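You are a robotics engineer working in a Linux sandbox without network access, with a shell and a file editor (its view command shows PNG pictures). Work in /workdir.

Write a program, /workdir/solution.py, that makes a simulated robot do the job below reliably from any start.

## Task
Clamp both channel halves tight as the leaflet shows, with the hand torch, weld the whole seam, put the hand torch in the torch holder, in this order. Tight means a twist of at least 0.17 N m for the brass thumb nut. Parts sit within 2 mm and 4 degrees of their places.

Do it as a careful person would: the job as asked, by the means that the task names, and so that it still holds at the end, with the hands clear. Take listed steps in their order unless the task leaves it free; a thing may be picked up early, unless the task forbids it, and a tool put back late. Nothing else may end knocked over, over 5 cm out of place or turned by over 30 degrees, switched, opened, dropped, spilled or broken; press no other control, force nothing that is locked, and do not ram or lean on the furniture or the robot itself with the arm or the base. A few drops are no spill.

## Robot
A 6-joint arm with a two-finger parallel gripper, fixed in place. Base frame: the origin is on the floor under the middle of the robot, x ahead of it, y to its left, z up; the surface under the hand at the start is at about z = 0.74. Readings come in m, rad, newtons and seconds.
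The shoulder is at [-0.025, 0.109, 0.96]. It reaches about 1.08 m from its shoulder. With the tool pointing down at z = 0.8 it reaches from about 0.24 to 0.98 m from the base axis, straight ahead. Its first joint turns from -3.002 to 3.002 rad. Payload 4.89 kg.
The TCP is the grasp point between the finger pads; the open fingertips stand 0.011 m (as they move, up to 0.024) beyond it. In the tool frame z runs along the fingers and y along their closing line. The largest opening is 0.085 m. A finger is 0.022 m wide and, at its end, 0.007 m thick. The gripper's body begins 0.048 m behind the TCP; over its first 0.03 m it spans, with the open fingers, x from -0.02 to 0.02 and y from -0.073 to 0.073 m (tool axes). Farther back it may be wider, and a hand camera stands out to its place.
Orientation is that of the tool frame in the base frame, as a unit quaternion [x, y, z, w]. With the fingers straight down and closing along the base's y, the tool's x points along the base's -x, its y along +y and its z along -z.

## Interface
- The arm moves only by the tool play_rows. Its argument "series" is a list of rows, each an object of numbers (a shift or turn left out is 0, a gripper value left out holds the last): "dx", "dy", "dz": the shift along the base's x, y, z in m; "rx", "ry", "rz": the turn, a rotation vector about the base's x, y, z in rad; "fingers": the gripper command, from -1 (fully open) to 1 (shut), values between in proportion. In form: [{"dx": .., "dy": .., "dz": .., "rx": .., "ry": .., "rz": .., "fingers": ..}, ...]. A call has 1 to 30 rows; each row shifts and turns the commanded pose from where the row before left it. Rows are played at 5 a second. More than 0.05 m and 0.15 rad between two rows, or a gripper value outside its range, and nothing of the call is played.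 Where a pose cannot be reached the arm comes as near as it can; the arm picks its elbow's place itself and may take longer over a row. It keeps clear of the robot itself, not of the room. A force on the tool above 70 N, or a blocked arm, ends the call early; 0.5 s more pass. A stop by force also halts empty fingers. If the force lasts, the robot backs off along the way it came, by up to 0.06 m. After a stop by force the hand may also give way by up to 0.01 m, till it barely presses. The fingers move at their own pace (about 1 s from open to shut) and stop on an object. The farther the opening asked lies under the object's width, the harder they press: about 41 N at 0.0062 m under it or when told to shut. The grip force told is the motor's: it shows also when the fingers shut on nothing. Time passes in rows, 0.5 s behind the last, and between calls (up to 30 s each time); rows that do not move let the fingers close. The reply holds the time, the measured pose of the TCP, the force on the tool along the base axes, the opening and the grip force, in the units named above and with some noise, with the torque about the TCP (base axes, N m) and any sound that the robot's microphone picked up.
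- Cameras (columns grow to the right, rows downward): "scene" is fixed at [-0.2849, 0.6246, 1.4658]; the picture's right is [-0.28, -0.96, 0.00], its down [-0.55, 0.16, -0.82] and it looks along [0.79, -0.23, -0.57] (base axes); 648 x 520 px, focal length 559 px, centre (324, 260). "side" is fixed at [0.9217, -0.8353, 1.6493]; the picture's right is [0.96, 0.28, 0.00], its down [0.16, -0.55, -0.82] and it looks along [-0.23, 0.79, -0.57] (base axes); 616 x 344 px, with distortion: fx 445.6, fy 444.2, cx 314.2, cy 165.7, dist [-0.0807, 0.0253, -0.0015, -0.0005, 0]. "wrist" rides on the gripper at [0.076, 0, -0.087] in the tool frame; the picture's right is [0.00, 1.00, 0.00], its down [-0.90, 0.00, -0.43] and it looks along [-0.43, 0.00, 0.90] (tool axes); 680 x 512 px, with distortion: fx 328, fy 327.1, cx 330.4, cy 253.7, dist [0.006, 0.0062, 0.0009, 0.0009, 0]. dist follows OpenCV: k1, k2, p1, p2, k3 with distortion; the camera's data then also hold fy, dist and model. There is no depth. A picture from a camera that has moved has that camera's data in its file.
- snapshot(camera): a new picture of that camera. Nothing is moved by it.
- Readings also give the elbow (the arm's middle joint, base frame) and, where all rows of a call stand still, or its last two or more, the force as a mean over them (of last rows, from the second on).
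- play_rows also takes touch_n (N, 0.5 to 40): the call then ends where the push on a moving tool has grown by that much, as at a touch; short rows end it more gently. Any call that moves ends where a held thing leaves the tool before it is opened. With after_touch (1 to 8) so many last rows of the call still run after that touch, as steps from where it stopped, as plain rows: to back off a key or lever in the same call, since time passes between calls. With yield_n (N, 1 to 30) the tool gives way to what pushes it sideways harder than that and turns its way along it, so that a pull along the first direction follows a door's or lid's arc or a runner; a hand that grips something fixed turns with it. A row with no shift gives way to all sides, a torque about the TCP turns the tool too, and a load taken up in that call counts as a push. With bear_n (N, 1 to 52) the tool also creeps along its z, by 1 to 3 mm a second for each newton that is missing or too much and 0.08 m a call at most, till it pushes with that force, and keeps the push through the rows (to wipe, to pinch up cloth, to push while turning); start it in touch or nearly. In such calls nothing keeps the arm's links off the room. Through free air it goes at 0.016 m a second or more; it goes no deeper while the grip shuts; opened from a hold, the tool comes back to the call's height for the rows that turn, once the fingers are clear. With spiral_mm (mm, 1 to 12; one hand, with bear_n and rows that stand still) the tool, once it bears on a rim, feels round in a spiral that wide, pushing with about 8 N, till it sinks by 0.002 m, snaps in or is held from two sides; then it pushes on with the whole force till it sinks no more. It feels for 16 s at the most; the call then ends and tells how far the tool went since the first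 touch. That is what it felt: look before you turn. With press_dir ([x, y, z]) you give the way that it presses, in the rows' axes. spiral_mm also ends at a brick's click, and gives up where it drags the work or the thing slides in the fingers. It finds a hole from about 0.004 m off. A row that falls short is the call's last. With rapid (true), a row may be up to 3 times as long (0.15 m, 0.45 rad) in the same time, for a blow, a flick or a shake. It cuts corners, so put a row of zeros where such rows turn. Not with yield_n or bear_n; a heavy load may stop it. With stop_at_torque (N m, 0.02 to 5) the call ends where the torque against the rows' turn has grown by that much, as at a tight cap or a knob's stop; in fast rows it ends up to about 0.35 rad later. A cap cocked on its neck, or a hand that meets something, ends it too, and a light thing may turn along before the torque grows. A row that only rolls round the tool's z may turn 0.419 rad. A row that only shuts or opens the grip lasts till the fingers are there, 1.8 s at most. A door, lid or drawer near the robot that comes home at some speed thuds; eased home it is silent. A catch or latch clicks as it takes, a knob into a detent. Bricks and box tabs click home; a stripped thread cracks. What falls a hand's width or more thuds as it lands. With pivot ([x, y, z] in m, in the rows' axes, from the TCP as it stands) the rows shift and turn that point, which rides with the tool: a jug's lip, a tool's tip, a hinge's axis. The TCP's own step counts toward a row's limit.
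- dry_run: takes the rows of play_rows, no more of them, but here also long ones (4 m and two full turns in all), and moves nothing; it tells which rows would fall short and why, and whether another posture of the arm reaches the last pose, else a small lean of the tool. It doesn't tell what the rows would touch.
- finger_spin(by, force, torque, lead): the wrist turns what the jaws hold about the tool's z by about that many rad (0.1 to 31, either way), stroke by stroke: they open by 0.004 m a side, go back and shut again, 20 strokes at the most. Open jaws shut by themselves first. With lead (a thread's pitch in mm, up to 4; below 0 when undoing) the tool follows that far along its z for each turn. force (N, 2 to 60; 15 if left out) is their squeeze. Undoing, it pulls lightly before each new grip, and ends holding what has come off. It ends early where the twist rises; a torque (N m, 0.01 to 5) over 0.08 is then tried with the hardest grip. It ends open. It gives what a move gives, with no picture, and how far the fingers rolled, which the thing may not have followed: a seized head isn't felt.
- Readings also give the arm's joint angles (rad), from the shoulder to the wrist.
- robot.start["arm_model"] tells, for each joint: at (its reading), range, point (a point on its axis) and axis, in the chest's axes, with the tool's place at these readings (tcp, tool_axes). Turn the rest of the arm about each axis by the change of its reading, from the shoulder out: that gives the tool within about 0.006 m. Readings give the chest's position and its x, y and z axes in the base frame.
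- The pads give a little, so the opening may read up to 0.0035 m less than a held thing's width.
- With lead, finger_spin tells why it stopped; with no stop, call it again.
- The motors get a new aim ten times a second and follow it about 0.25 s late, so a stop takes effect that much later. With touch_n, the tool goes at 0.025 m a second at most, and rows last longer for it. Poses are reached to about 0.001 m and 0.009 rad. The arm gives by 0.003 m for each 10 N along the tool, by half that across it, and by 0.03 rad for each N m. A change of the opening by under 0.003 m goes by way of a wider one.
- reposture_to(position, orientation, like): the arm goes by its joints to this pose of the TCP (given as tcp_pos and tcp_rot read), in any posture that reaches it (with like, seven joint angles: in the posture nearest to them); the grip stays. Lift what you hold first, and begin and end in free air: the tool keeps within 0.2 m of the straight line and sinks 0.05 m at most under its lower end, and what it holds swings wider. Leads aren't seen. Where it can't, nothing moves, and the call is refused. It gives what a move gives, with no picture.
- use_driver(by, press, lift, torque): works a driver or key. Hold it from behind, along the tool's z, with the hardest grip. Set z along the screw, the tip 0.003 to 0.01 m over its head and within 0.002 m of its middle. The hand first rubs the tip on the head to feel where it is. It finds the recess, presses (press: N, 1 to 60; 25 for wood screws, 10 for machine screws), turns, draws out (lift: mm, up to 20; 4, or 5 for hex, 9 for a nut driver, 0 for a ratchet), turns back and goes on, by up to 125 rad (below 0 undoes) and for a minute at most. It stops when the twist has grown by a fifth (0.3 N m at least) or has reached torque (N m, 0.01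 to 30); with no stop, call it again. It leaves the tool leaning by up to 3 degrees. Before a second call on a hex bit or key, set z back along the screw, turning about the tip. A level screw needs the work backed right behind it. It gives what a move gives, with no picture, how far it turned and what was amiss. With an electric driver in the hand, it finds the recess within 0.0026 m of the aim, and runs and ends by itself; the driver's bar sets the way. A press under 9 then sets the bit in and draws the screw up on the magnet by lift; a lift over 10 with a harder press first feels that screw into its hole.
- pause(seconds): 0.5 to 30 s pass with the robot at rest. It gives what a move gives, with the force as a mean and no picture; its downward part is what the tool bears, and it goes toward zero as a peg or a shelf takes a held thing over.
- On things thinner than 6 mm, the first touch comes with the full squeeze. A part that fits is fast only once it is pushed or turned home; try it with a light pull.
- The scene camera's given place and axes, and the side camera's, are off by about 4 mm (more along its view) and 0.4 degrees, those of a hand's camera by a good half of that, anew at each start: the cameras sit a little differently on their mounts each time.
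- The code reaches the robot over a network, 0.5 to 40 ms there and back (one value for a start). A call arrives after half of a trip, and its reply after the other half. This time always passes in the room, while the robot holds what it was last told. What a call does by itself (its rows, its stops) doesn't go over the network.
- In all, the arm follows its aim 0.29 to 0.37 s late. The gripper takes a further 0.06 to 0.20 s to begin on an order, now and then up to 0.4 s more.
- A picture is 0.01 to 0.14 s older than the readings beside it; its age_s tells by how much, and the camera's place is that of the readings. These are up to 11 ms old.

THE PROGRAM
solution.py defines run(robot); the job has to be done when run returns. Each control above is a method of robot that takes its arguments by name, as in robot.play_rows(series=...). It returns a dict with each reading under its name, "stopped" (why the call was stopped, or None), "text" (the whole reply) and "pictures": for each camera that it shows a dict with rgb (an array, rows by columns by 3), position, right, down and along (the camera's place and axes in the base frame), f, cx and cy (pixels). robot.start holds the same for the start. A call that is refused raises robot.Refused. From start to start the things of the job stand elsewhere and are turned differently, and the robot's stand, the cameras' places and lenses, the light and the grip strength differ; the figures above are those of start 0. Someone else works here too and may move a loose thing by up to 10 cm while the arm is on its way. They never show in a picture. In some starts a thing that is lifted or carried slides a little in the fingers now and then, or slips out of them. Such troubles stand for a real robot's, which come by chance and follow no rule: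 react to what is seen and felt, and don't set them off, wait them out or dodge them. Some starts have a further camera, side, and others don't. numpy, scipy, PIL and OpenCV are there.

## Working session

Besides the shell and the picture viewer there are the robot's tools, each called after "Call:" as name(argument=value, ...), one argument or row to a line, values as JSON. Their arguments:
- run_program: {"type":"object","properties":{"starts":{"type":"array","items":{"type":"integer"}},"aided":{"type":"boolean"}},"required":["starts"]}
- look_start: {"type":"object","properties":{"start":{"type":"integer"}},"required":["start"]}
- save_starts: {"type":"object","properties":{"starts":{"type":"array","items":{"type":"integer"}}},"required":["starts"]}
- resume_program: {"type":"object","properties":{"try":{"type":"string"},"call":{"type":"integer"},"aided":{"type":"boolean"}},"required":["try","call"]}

Start 0 reads:
clock: 0.0
tcp_pos: [0.4425, 0.4666, 1.043]
tcp_rot: [0.0, 1.0, 0.0, 0.0]
contact_force: [0.7, 0.2, -0.5]
moment: [0.0, -0.01, -0.03]
gripper_width: 0.0852
grasp_force: 0.1
joint angles: [0.66, 0.251, 0.0, 1.541, 1.792, 1.571, 0.661]
elbow: [0.1394, 0.0723, 1.3751]
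chest position: [-0.0, -0.0001, 0.9601]
chest axes: [[1.0, -0.0002, 0.0], [0.0002, 1.0, 0.0], [0.0, 0.0, 1.0]]
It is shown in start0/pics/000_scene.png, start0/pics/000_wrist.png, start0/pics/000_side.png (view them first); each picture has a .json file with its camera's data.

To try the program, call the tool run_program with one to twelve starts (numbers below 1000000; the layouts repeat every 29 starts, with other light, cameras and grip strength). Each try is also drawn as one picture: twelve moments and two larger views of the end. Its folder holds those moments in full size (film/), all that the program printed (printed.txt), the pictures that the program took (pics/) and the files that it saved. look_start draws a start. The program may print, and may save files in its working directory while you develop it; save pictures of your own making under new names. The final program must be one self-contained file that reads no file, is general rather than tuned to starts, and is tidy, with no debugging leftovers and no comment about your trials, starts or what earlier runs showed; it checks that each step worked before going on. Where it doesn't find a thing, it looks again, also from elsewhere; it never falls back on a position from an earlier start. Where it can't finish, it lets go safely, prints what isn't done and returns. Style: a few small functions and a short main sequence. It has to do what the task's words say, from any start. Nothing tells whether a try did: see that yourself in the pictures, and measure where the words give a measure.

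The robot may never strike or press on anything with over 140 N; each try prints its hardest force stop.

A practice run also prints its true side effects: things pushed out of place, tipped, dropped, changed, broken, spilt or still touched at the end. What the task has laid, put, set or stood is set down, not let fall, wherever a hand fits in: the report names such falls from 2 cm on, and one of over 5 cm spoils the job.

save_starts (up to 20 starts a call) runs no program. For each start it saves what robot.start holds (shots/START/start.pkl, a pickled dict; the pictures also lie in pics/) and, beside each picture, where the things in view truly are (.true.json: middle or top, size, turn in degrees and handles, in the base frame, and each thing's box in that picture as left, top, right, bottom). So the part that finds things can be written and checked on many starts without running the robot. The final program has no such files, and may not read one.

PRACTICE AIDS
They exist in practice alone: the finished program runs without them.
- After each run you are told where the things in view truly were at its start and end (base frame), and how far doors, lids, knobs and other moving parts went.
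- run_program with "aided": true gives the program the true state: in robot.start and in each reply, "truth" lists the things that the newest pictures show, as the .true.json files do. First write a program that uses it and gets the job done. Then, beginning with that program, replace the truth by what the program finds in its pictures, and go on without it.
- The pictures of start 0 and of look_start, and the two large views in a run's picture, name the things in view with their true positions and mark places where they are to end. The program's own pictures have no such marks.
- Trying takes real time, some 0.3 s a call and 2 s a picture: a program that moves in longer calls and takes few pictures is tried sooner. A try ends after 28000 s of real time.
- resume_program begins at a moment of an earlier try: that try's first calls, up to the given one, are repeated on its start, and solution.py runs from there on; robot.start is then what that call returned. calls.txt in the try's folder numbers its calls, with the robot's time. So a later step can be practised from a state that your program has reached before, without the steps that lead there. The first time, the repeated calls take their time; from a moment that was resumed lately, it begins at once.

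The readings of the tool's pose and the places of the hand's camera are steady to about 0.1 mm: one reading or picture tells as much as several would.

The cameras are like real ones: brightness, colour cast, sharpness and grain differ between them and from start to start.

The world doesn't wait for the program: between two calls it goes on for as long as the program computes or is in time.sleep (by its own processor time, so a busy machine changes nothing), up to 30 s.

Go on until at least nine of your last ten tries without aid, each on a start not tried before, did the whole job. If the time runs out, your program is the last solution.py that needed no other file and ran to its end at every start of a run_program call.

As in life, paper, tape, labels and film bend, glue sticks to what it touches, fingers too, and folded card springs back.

```bash
cd /workdir; ls -laR . | head -50; cat start0/pics/*.json; nproc; free -g; python3 -V; pip list 2>/dev/null
```

```text
.:
total 16
drwxr-xr-x  4 agent agent 4096 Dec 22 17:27 .
drwxr-xr-x 22 root  root  4096 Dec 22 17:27 ..
drwxr-xr-x  2 agent agent 4096 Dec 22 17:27 pics
drwxr-xr-x  3 agent agent 4096 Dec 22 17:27 start0

./pics:
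total 8
drwxr-xr-x 2 agent agent 4096 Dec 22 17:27 .
drwxr-xr-x 4 agent agent 4096 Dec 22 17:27 ..

./start0:
total 12
drwxr-xr-x 3 agent agent 4096 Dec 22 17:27 .
drwxr-xr-x 4 agent agent 4096 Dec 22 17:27 ..
drwxr-xr-x 2 agent agent 4096 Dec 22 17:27 pics

./start0/pics:
total 1224
drwxr-xr-x 2 agent agent   4096 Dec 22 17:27 .
drwxr-xr-x 3 agent agent   4096 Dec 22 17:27 ..
-rw-r--r-- 1 agent agent    200 Jan  1  1970 000_scene.json
-rw-r--r-- 1 agent agent 487230 Jan  1  1970 000_scene.png
-rw-r--r-- 1 agent agent    277 Jan  1  1970 000_side.json
-rw-r--r-- 1 agent agent 282395 Jan  1  1970 000_side.png
-rw-r--r-- 1 agent agent    272 Jan  1  1970 000_wrist.json
-rw-r--r-- 1 agent agent 462338 Jan  1  1970 000_wrist.png
{"position": [-0.2849, 0.6246, 1.4658], "right": [-0.2782, -0.9605, 0.0], "down": [-0.5512, 0.1596, -0.8189], "along": [0.7866, -0.2278, -0.5739], "f": 559.2, "cx": 324.0, "cy": 260.0, "age_s": 0.101}{"position": [0.9217, -0.8353, 1.6493], "right": [0.9591, 0.2829, 0.0], "down": [0.1613, -0.547, -0.8215], "along": [-0.2324, 0.7879, -0.5702], "f": 445.6, "cx": 314.2, "cy": 165.7, "fy": 444.2, "dist": [-0.0807, 0.0253, -0.0015, -0.0005, 0], "model": "radial", "age_s": 0.099}{"position": [0.3661, 0.4664, 1.1301], "right": [0.0006, 1.0, -0.0008], "down": [0.9018, -0.0002, 0.4321], "along": [0.4321, -0.001, -0.9018], "f": 328.0, "cx": 330.4, "cy": 253.7, "fy": 327.1, "dist": [0.006, 0.0062, 0.0009, 0.0009, 0], "model": "radial", "age_s": 0.093}2
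               total        used        free      shared  buff/cache   available
Mem:               3           0           3           0           0           3
Swap:              0           0           0
Python 3.13.15
```

View /workdir/start0/pics/000_scene.png

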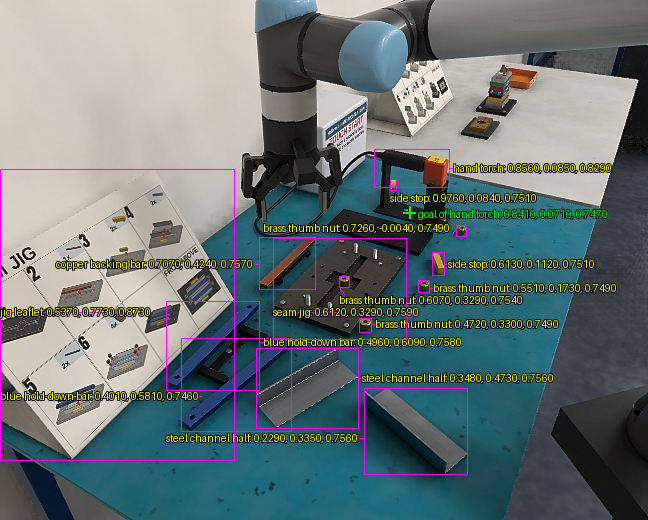

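View /workdir/start0/pics/000_wrist.png

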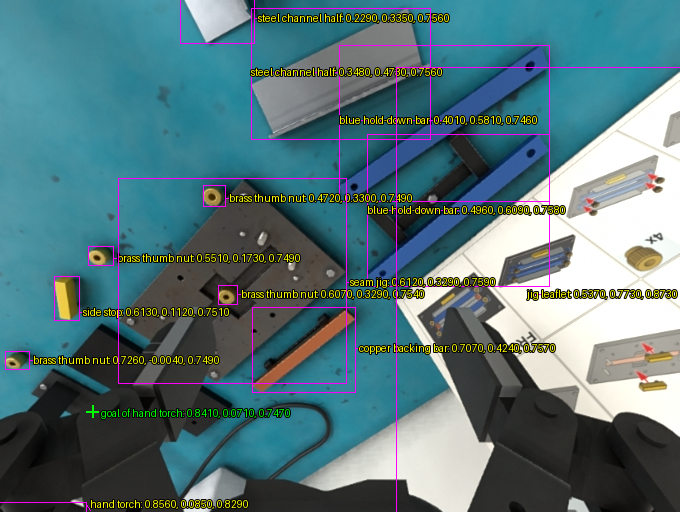

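View /workdir/start0/pics/000_side.png

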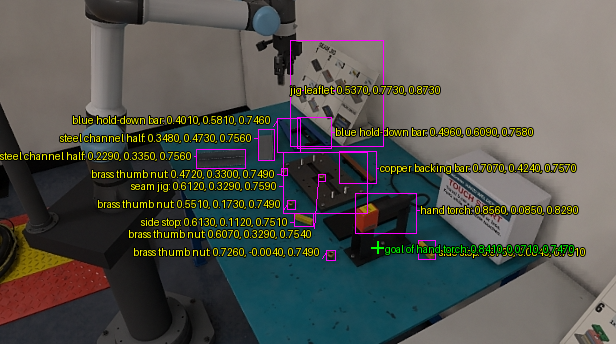

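Call:
save_starts(
  starts=[0,1,2,3,4,5,6,7,8,9,10,11,12,13,14,15,16,17,18,19],
)

```text
shots/0: start.pkl, pics/000_scene.true.json, pics/000_wrist.true.json, pics/000_side.true.json
shots/1: start.pkl, pics/000_scene.true.json, pics/000_wrist.true.json, pics/000_side.true.json
shots/2: start.pkl, pics/000_scene.true.json, pics/000_wrist.true.json, pics/000_side.true.json
shots/3: start.pkl, pics/000_scene.true.json, pics/000_wrist.true.json, pics/000_side.true.json
shots/4: start.pkl, pics/000_scene.true.json, pics/000_wrist.true.json, pics/000_side.true.json
shots/5: start.pkl, pics/000_scene.true.json, pics/000_wrist.true.json, pics/000_side.true.json
shots/6: start.pkl, pics/000_scene.true.json, pics/000_wrist.true.json, pics/000_side.true.json
shots/7: start.pkl, pics/000_scene.true.json, pics/000_wrist.true.json, pics/000_side.true.json
shots/8: start.pkl, pics/000_scene.true.json, pics/000_wrist.true.json, pics/000_side.true.json
shots/9: start.pkl, pics/000_scene.true.json, pics/000_wrist.true.json, pics/000_side.true.json
shots/10: start.pkl, pics/000_scene.true.json, pics/000_wrist.true.json, pics/000_side.true.json
shots/11: start.pkl, pics/000_scene.true.json, pics/000_wrist.true.json, pics/000_side.true.json
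shots/12: start.pkl, pics/000_scene.true.json, pics/000_wrist.true.json, pics/000_side.true.json
shots/13: start.pkl, pics/000_scene.true.json, pics/000_wrist.true.json, pics/000_side.true.json
shots/14: start.pkl, pics/000_scene.true.json, pics/000_wrist.true.json, pics/000_side.true.json
shots/15: start.pkl, pics/000_scene.true.json, pics/000_wrist.true.json, pics/000_side.true.json
shots/16: start.pkl, pics/000_scene.true.json, pics/000_wrist.true.json, pics/000_side.true.json
shots/17: start.pkl, pics/000_scene.true.json, pics/000_wrist.true.json, pics/000_side.true.json
shots/18: start.pkl, pics/000_scene.true.json, pics/000_wrist.true.json, pics/000_side.true.json
shots/19: start.pkl, pics/000_scene.true.json, pics/000_wrist.true.json, pics/000_side.true.json
```

```bash
cd /workdir; ls -R shots | head -40; python3 -c "
import numpy, scipy, cv2, PIL; print(numpy.__version__, scipy.__version__, cv2.__version__, PIL.__version__)
import importlib.util as u
for m in ['matplotlib','torch','sklearn','skimage','numba']: print(m, u.find_spec(m) is not None)
"; which gcc g++ cc
```

```text
shots:
0
1
10
11
12
13
14
15
16
17
18
19
2
3
4
5
6
7
8
9

shots/0:
pics
start.pkl

shots/0/pics:
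000_scene.json
000_scene.png
000_scene.true.json
000_side.json
000_side.png
000_side.true.json
000_wrist.json
000_wrist.png
000_wrist.true.json

shots/1:
pics
start.pkl
2.3.5 1.16.1 4.12.0 12.3.0
matplotlib False
torch False
sklearn False
skimage False
numba Falsewhich: no gcc in (/usr/local/sbin:/usr/local/bin:/usr/sbin:/usr/bin:/sbin:/bin)
which: no g++ in (/usr/local/sbin:/usr/local/bin:/usr/sbin:/usr/bin:/sbin:/bin)
which: no cc in (/usr/local/sbin:/usr/local/bin:/usr/sbin:/usr/bin:/sbin:/bin)
```

Call:
save_starts(
  starts=[20,21,22,23,24,25,26,27,28],
)

```text
shots/20: start.pkl, pics/000_scene.true.json, pics/000_wrist.true.json, pics/000_side.true.json
shots/21: start.pkl, pics/000_scene.true.json, pics/000_wrist.true.json, pics/000_side.true.json
shots/22: start.pkl, pics/000_scene.true.json, pics/000_wrist.true.json, pics/000_side.true.json
shots/23: start.pkl, pics/000_scene.true.json, pics/000_wrist.true.json, pics/000_side.true.json
shots/24: start.pkl, pics/000_scene.true.json, pics/000_wrist.true.json, pics/000_side.true.json
shots/25: start.pkl, pics/000_scene.true.json, pics/000_wrist.true.json, pics/000_side.true.json
shots/26: start.pkl, pics/000_scene.true.json, pics/000_wrist.true.json, pics/000_side.true.json
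shots/27: start.pkl, pics/000_scene.true.json, pics/000_wrist.true.json, pics/000_side.true.json
shots/28: start.pkl, pics/000_scene.true.json, pics/000_wrist.true.json, pics/000_side.true.json
```

```bash
cd /workdir; cat shots/0/pics/000_scene.true.json; echo; python3 -c "
import pickle
s=pickle.load(open('shots/0/start.pkl','rb'))
for k,v in s.items():
    if k=='pictures':
        for c,p in v.items(): print(c,{a:(b if a!='rgb' else b.shape) for a,b in p.items()})
    else: print(k,':',v)
"
```

```text
{"time_s": 0.0, "things": [{"name": "copper backing bar", "centre": [0.707, 0.424, 0.757], "size": [0.2, 0.02, 0.01], "yaw": -45.0, "tilt": 0, "foot_top_z": [0.752, 0.762], "box": [259, 237, 315, 289]}, {"name": "side stop", "centre": [0.976, 0.084, 0.751], "size": [0.06, 0.014, 0.023], "yaw": -49.0, "tilt": 0, "foot_top_z": [0.74, 0.763], "box": [390, 179, 396, 190]}, {"name": "steel channel half", "centre": [0.229, 0.335, 0.756], "size": [0.17, 0.055, 0.032], "yaw": 24.0, "tilt": 0, "foot_top_z": [0.74, 0.772], "box": [364, 388, 467, 474]}, {"name": "blue hold-down bar", "centre": [0.401, 0.581, 0.746], "size": [0.24, 0.022, 0.012], "yaw": -55.0, "tilt": 0, "foot_top_z": [0.74, 0.752], "box": [181, 338, 291, 431]}, {"name": "side stop", "centre": [0.613, 0.112, 0.751], "size": [0.06, 0.014, 0.023], "yaw": -13.0, "tilt": 0, "foot_top_z": [0.74, 0.763], "box": [432, 252, 444, 275]}, {"name": "steel channel half", "centre": [0.348, 0.473, 0.756], "size": [0.17, 0.055, 0.032], "yaw": -68.0, "tilt": 0, "foot_top_z": [0.74, 0.772], "box": [256, 348, 358, 428]}, {"name": "blue hold-down bar", "centre": [0.496, 0.609, 0.758], "size": [0.24, 0.022, 0.012], "yaw": -45.0, "tilt": 0, "foot_top_z": [0.752, 0.764], "box": [166, 301, 259, 390]}, {"name": "brass thumb nut", "centre":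 [0.551, 0.173, 0.749], "size": [0.022, 0.022, 0.018], "yaw": -163.0, "tilt": 0, "foot_top_z": [0.74, 0.758], "box": [418, 280, 429, 292]}, {"name": "brass thumb nut", "centre": [0.607, 0.329, 0.754], "size": [0.022, 0.022, 0.018], "yaw": -27.0, "tilt": 0, "foot_top_z": [0.745, 0.763], "box": [339, 276, 349, 287]}, {"name": "brass thumb nut", "centre": [0.472, 0.33, 0.749], "size": [0.022, 0.022, 0.018], "yaw": 30.0, "tilt": 0, "foot_top_z": [0.74, 0.758], "box": [359, 318, 371, 332]}, {"name": "brass thumb nut", "centre": [0.726, -0.004, 0.749], "size": [0.022, 0.022, 0.018], "yaw": 143.0, "tilt": 0, "foot_top_z": [0.74, 0.758], "box": [456, 225, 466, 236]}, {"name": "hand torch", "centre": [0.856, 0.085, 0.829], "size": [0.036, 0.182, 0.148], "yaw": -45.0, "tilt": 0, "foot_top_z": [0.755, 0.903], "box": [374, 149, 449, 187]}, {"name": "seam jig", "centre": [0.612, 0.329, 0.759], "size": [0.28, 0.17, 0.038], "yaw": -45.0, "tilt": 0, "foot_top_z": [0.74, 0.778], "box": [273, 238, 406, 339]}, {"name": "torch holder", "top": [0.841, 0.071, 0.747], "size": [0.072, 0.19], "yaw": -45.0}, {"name": "jig leaflet", "centre": [0.537, 0.773, 0.873], "size": [0.42, 0.193, 0.265], "yaw": -43.0, "tilt": 0, "foot_top_z": [0.74, 1.005], "box": [0, 169, 234, 460]}]}
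stopped : None
text : clock: 0.0
tcp_pos: [0.4425, 0.4666, 1.043]
tcp_rot: [0.0, 1.0, 0.0, 0.0]
contact_force: [0.7, 0.2, -0.5]
moment: [0.0, -0.01, -0.03]
gripper_width: 0.0852
grasp_force: 0.1
joint angles: [0.66, 0.251, 0.0, 1.541, 1.792, 1.571, 0.661]
elbow: [0.1394, 0.0723, 1.3751]
chest position: [-0.0, -0.0001, 0.9601]
chest axes: [[1.0, -0.0002, 0.0], [0.0002, 1.0, 0.0], [0.0, 0.0, 1.0]]
clock : 0.0
tcp_pos : [0.4425, 0.4666, 1.043]
tcp_rot : [0.0, 1.0, 0.0, 0.0]
contact_force : [0.7, 0.2, -0.5]
moment : [0.0, -0.01, -0.03]
gripper_width : 0.0852
grasp_force : 0.1
joint angles : [0.66, 0.251, 0.0, 1.541, 1.792, 1.571, 0.661]
elbow : [0.1394, 0.0723, 1.3751]
chest position : [-0.0, -0.0001, 0.9601]
chest axes : [[1.0, -0.0002, 0.0], [0.0002, 1.0, 0.0], [0.0, 0.0, 1.0]]
scene {'position': array([-0.2849,  0.6246,  1.4658]), 'right': array([-0.2782, -0.9605,  0.    ]), 'down': array([-0.5512,  0.1596, -0.8189]), 'along': array([ 0.7866, -0.2278, -0.5739]), 'f': 559.2, 'cx': 324.0, 'cy': 260.0, 'age_s': 0.101, 'rgb': (520, 648, 3)}
wrist {'position': array([0.3661, 0.4664, 1.1301]), 'right': array([ 6.e-04,  1.e+00, -8.e-04]), 'down': array([ 9.018e-01, -2.000e-04,  4.321e-01]), 'along': array([ 0.4321, -0.001 , -0.9018]), 'f': 328.0, 'cx': 330.4, 'cy': 253.7, 'fy': 327.1, 'dist': array([0.006 , 0.0062, 0.0009, 0.0009, 0.    ]), 'model': 'radial', 'age_s': 0.093, 'rgb': (512, 680, 3)}
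side {'position': array([ 0.9217, -0.8353,  1.6493]), 'right': array([0.9591, 0.2829, 0.    ]), 'down': array([ 0.1613, -0.547 , -0.8215]), 'along': array([-0.2324,  0.7879, -0.5702]), 'f': 445.6, 'cx': 314.2, 'cy': 165.7, 'fy': 444.2, 'dist': array([-0.0807,  0.0253, -0.0015, -0.0005,  0.    ]), 'model': 'radial', 'age_s': 0.099, 'rgb': (344, 616, 3)}
arm_model : {'at': [0.66043, 0.2522, 0.0, 1.54113, 1.79333, 1.5708, 0.66078], 'range': [[-2.96706, 2.96706], [-1.65806, 1.95477], [0.0, 0.0], [0.03491, 2.86234], [-1.15192, 4.76475], [-2.96706, 2.96706], [-3.05433, 3.05433]], 'point': [[0.06, 0.0, 0.0], [-0.0247, 0.109, 0.0], [-0.0247, 0.109, 0.0], [0.1395, 0.0706, 0.4116], [0.4414, 0.3052, 0.3251], [0.3635, 0.4055, 0.3251], [0.4424, 0.4668, 0.2251]], 'axis': [[0.0, 0.0, 1.0], [-0.6135, 0.7897, 0.0], [0.0, 0.0, 0.0], [-0.6135, 0.7897, 0.0], [0.6135, -0.7897, 0.0], [-0.7897, -0.6135, 0.0], [-0.0001, 0.0001, -1.0]], 'slides': [False, False, False, False, False, False, False], 'tcp': [0.4424, 0.4668, 0.083], 'tool_axes': [[-1.0, 0.0002, 0.0001], [0.0002, 1.0, 0.0001], [-0.0001, 0.0001, -1.0]]}
```

```bash
cd /workdir; mkdir -p v; cat > mont.py <<'E'
import sys, cv2, numpy as np
def mont(files,out,cols,scale=1.0):
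    ims=[cv2.imread(f) for f in files]
    h=max(i.shape[0] for i in ims); w=max(i.shape[1] for i in ims)
    rows=(len(ims)+cols-1)//cols
    M=np.zeros((rows*h,cols*w,3),np.uint8)
    for k,i in enumerate(ims):
        cv2.putText(i,files[k][-34:],(4,14),0,0.45,(0,255,255),1)
        M[k//cols*h:k//cols*h+i.shape[0],k%cols*w:k%cols*w+i.shape[1]]=i
    if scale!=1: M=cv2.resize(M,None,fx=scale,fy=scale,interpolation=cv2.INTER_AREA if scale<1 else cv2.INTER_CUBIC)
    cv2.imwrite(out,M)
if __name__=='__main__':
    mont(sys.argv[4:],sys.argv[1],int(sys.argv[2]),float(sys.argv[3]))
E
python3 mont.py v/a.png 3 1 shots/{0,1,2,3,4,5}/pics/000_scene.png; python3 mont.py v/b.png 3 1 shots/{0,1,2,3,4,5}/pics/000_wrist.png
python3 - <<'E'
import json,pickle,glob
for s in range(29):
    st=pickle.load(open(f'shots/{s}/start.pkl','rb'))
    T={}
    for f in glob.glob(f'shots/{s}/pics/*.true.json'):
        for t in json.load(open(f))['things']:
            T[(t['name'],tuple(t.get('centre',t.get('top'))))]=t
    print('==',s,st['tcp_pos'],st['tcp_rot'],list(st['pictures']),st['chest position'], len(T))
    if s<4:
      for k in sorted(T): 
        t=T[k]; print('   ',k,t['size'],t['yaw'],t.get('tilt'),t.get('foot_top_z'))
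E
```

```text
== 0 [0.4425, 0.4666, 1.043] [0.0, 1.0, 0.0, 0.0] ['scene', 'wrist', 'side'] [-0.0, -0.0001, 0.9601] 15
    ('blue hold-down bar', (0.401, 0.581, 0.746)) [0.24, 0.022, 0.012] -55.0 0 [0.74, 0.752]
    ('blue hold-down bar', (0.496, 0.609, 0.758)) [0.24, 0.022, 0.012] -45.0 0 [0.752, 0.764]
    ('brass thumb nut', (0.472, 0.33, 0.749)) [0.022, 0.022, 0.018] 30.0 0 [0.74, 0.758]
    ('brass thumb nut', (0.551, 0.173, 0.749)) [0.022, 0.022, 0.018] -163.0 0 [0.74, 0.758]
    ('brass thumb nut', (0.607, 0.329, 0.754)) [0.022, 0.022, 0.018] -27.0 0 [0.745, 0.763]
    ('brass thumb nut', (0.726, -0.004, 0.749)) [0.022, 0.022, 0.018] 143.0 0 [0.74, 0.758]
    ('copper backing bar', (0.707, 0.424, 0.757)) [0.2, 0.02, 0.01] -45.0 0 [0.752, 0.762]
    ('hand torch', (0.856, 0.085, 0.829)) [0.036, 0.182, 0.148] -45.0 0 [0.755, 0.903]
    ('jig leaflet', (0.537, 0.773, 0.873)) [0.42, 0.193, 0.265] -43.0 0 [0.74, 1.005]
    ('seam jig', (0.612, 0.329, 0.759)) [0.28, 0.17, 0.038] -45.0 0 [0.74, 0.778]
    ('side stop', (0.613, 0.112, 0.751)) [0.06, 0.014, 0.023] -13.0 0 [0.74, 0.763]
    ('side stop', (0.976, 0.084, 0.751)) [0.06, 0.014, 0.023] -49.0 0 [0.74, 0.763]
    ('steel channel half', (0.229, 0.335, 0.756)) [0.17, 0.055, 0.032] 24.0 0 [0.74, 0.772]
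    ('steel channel half', (0.348, 0.473, 0.756)) [0.17, 0.055, 0.032] -68.0 0 [0.74, 0.772]
    ('torch holder', (0.841, 0.071, 0.747)) [0.072, 0.19] -45.0 None None
== 1 [0.5938, -0.0359, 1.103] [0.0, 1.0, 0.0, 0.0] ['scene', 'wrist', 'side'] [-0.0001, 0.0001, 0.9599] 14
    ('blue hold-down bar', (0.254, 0.276, 0.746)) [0.24, 0.022, 0.012] 3.0 0 [0.74, 0.752]
    ('blue hold-down bar', (0.459, 0.572, 0.758)) [0.24, 0.022, 0.012] -45.0 0 [0.752, 0.764]
    ('brass thumb nut', (0.55, 0.39, 0.756)) [0.022, 0.022, 0.018] -66.0 15 [0.743, 0.768]
    ('brass thumb nut', (0.59, 0.167, 0.749)) [0.022, 0.022, 0.018] -147.0 0 [0.74, 0.758]
    ('brass thumb nut', (0.629, 0.111, 0.749)) [0.022, 0.022, 0.018] 88.0 0 [0.74, 0.758]
    ('brass thumb nut', (0.7, 0.018, 0.749)) [0.022, 0.022, 0.018] -64.0 0 [0.74, 0.758]
    ('copper backing bar', (0.707, 0.424, 0.757)) [0.2, 0.02, 0.01] -45.0 0 [0.752, 0.762]
    ('hand torch', (0.856, 0.085, 0.829)) [0.036, 0.182, 0.148] -45.0 0 [0.755, 0.903]
    ('seam jig', (0.612, 0.329, 0.759)) [0.28, 0.17, 0.038] -45.0 0 [0.74, 0.778]
    ('side stop', (0.852, 0.251, 0.755)) [0.06, 0.014, 0.023] -45.0 0 [0.744, 0.767]
    ('side stop', (0.982, 0.026, 0.751)) [0.06, 0.014, 0.023] -121.0 0 [0.74, 0.763]
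    ('steel channel half', (0.401, 0.527, 0.756)) [0.17, 0.055, 0.032] -50.0 0 [0.74, 0.772]
    ('steel channel half', (0.459, 0.131, 0.756)) [0.17, 0.055, 0.032] -54.0 0 [0.74, 0.772]
    ('torch holder', (0.841, 0.071, 0.747)) [0.072, 0.19] -45.0 None None
== 2 [0.4401, -0.1809, 1.0307] [0.0, 1.0, -0.001, 0.0] ['scene', 'wrist', 'side'] [0.0, 0.0, 0.96] 14
    ('blue hold-down bar', (0.508, -0.155, 0.746)) [0.24, 0.022, 0.012] 88.0 0 [0.74, 0.752]
    ('blue hold-down bar', (0.781, 0.13, 0.758)) [0.24, 0.022, 0.012] -90.0 0 [0.752, 0.764]
    ('brass thumb nut', (0.578, -0.55, 0.749)) [0.022, 0.022, 0.018] -85.0 0 [0.74, 0.758]
    ('brass thumb nut', (0.652, -0.317, 0.751)) [0.022, 0.022, 0.018] -7.0 90 [0.737, 0.764]
    ('brass thumb nut', (0.664, -0.088, 0.756)) [0.022, 0.022, 0.018] 111.0 15 [0.743, 0.768]
    ('brass thumb nut', (0.719, -0.313, 0.751)) [0.022, 0.022, 0.018] 2.0 90 [0.737, 0.764]
    ('copper backing bar', (0.8, -0.15, 0.757)) [0.2, 0.02, 0.01] -90.0 0 [0.752, 0.762]
    ('hand torch', (0.666, -0.495, 0.829)) [0.036, 0.182, 0.148] -90.0 0 [0.755, 0.903]
    ('seam jig', (0.665, -0.15, 0.759)) [0.28, 0.17, 0.038] -90.0 0 [0.74, 0.778]
    ('side stop', (0.489, -0.367, 0.751)) [0.06, 0.014, 0.023] -137.0 0 [0.74, 0.763]
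    ('side stop', (0.65, -0.441, 0.751)) [0.06, 0.014, 0.023] 8.0 0 [0.74, 0.763]
    ('steel channel half', (0.474, 0.178, 0.756)) [0.17, 0.055, 0.032] 97.0 0 [0.74, 0.772]
    ('steel channel half', (0.648, 0.088, 0.756)) [0.17, 0.055, 0.032] -87.0 0 [0.74, 0.772]
    ('torch holder', (0.645, -0.495, 0.747)) [0.072, 0.19] -90.0 None None
== 3 [0.2018, 0.4153, 1.0533] [0.0, 1.0, 0.0, 0.0] ['scene', 'wrist', 'side'] [0.0003, -0.0001, 0.9601] 14
    ('blue hold-down bar', (0.242, 0.599, 0.746)) [0.24, 0.022, 0.012] -62.0 0 [0.74, 0.752]
    ('blue hold-down bar', (0.46, 0.644, 0.758)) [0.24, 0.022, 0.012] -45.0 0 [0.752, 0.764]
    ('brass thumb nut', (0.639, 0.132, 0.749)) [0.022, 0.022, 0.018] 141.0 0 [0.74, 0.758]
    ('brass thumb nut', (0.737, 0.034, 0.749)) [0.022, 0.022, 0.018] -53.0 0 [0.74, 0.758]
    ('brass thumb nut', (0.787, 0.248, 0.761)) [0.022, 0.022, 0.018] -70.0 0 [0.752, 0.77]
    ('brass thumb nut', (0.838, 0.047, 0.749)) [0.022, 0.022, 0.018] 97.0 0 [0.74, 0.758]
    ('copper backing bar', (0.672, 0.46, 0.757)) [0.2, 0.02, 0.01] -45.0 0 [0.752, 0.762]
    ('hand torch', (0.821, 0.121, 0.829)) [0.036, 0.182, 0.148] -45.0 0 [0.755, 0.903]
    ('seam jig', (0.576, 0.364, 0.759)) [0.28, 0.17, 0.038] -45.0 0 [0.74, 0.778]
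    ('side stop', (0.556, 0.058, 0.751)) [0.06, 0.014, 0.023] -163.0 0 [0.74, 0.763]
    ('side stop', (0.755, 0.496, 0.751)) [0.06, 0.014, 0.023] -176.0 0 [0.74, 0.763]
    ('steel channel half', (0.23, 0.415, 0.756)) [0.17, 0.055, 0.032] -40.0 0 [0.74, 0.772]
    ('steel channel half', (0.467, 0.151, 0.756)) [0.17, 0.055, 0.032] 138.0 0 [0.74, 0.772]
    ('torch holder', (0.806, 0.106, 0.747)) [0.072, 0.19] -45.0 None None
== 4 [0.3368, -0.3419, 1.008] [-0.001, 1.0, -0.001, 0.0] ['scene', 'wrist', 'side'] [-0.0, 0.0002, 0.9601] 14
== 5 [0.5921, 0.1383, 1.0439] [0.0, 1.0, 0.0, 0.0] ['scene', 'wrist', 'side'] [0.0001, 0.0, 0.96] 14
== 6 [0.4648, 0.3614, 1.0862] [0.0, 1.0, 0.0, 0.0] ['scene', 'wrist', 'side'] [-0.0, 0.0002, 0.9599] 14
== 7 [0.3959, 0.4684, 1.0704] [0.0, 1.0, 0.0, 0.0] ['scene', 'wrist', 'side'] [-0.0001, 0.0001, 0.9599] 13
== 8 [0.6085, -0.1543, 1.0221] [0.0, 1.0, 0.0, 0.0] ['scene', 'wrist', 'side'] [0.0, 0.0001, 0.9599] 14
== 9 [0.4297, 0.2161, 1.0225] [0.0, 1.0, 0.0, 0.0] ['scene', 'wrist', 'side'] [-0.0001, 0.0, 0.96] 14
== 10 [0.5175, -0.272, 1.0442] [0.0, 1.0, 0.0, 0.0] ['scene', 'wrist', 'side'] [0.0001, -0.0002, 0.9599] 14
== 11 [0.1278, 0.4924, 1.0256] [0.0, 1.0, 0.0, 0.0] ['scene', 'wrist', 'side'] [-0.0, 0.0001, 0.9598] 14
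== 12 [0.3797, -0.2442, 1.0559] [0.0, 1.0, 0.0, 0.0] ['scene', 'wrist', 'side'] [-0.0001, 0.0, 0.96] 14
== 13 [0.316, -0.4604, 1.0353] [0.0, 1.0, 0.0, 0.0] ['scene', 'wrist', 'side'] [-0.0001, 0.0, 0.9598] 14
== 14 [0.4016, 0.264, 1.0786] [0.0, 1.0, 0.001, 0.001] ['scene', 'wrist', 'side'] [-0.0001, 0.0, 0.9598] 14
== 15 [0.5521, 0.0963, 1.0064] [0.0, 1.0, 0.0, 0.0] ['scene', 'wrist', 'side'] [-0.0002, -0.0, 0.96] 14
== 16 [0.457, 0.429, 1.0888] [0.0, 1.0, 0.0, 0.0] ['scene', 'wrist', 'side'] [-0.0002, -0.0, 0.9601] 14
== 17 [0.3342, 0.3025, 1.0286] [0.0, 1.0, 0.0, 0.0] ['scene', 'wrist', 'side'] [-0.0001, -0.0, 0.96] 14
== 18 [0.4207, 0.2188, 1.067] [0.0, 1.0, 0.0, 0.0] ['scene', 'wrist', 'side'] [0.0001, 0.0001, 0.9601] 14
== 19 [0.5089, 0.0934, 1.1] [0.0, 1.0, 0.0, 0.0] ['scene', 'wrist', 'side'] [-0.0001, -0.0, 0.9601] 14
== 20 [0.4712, 0.2411, 1.0752] [0.0, 1.0, 0.0, 0.0] ['scene', 'wrist', 'side'] [0.0001, 0.0001, 0.9601] 13
== 21 [0.4033, 0.2135, 1.103] [0.0, 1.0, 0.0, 0.001] ['scene', 'wrist', 'side'] [-0.0, 0.0001, 0.96] 14
== 22 [0.5389, -0.2134, 1.0593] [0.0, 1.0, 0.0, 0.0] ['scene', 'wrist', 'side'] [0.0001, -0.0001, 0.9599] 14
== 23 [0.5391, 0.1526, 1.0892] [0.0, 1.0, 0.0, 0.0] ['scene', 'wrist', 'side'] [-0.0001, 0.0, 0.9599] 14
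== 24 [0.5215, 0.2051, 1.0776] [0.0, 1.0, 0.0, 0.0] ['scene', 'wrist', 'side'] [0.0001, -0.0002, 0.96] 14
== 25 [0.283, 0.3418, 1.0553] [0.0, 1.0, 0.0, 0.0] ['scene', 'wrist', 'side'] [0.0, -0.0003, 0.9601] 14
== 26 [0.5358, 0.1637, 1.0324] [0.0, 1.0, 0.002, -0.001] ['scene', 'wrist', 'side'] [-0.0, 0.0001, 0.96] 14
== 27 [0.3626, 0.3995, 1.0626] [0.0, 1.0, 0.0, 0.0] ['scene', 'wrist', 'side'] [-0.0001, 0.0001, 0.9601] 14
== 28 [0.6157, 0.0715, 1.012] [0.0, 1.0, 0.0, 0.0] ['scene', 'wrist', 'side'] [-0.0, -0.0001, 0.9598] 14
```

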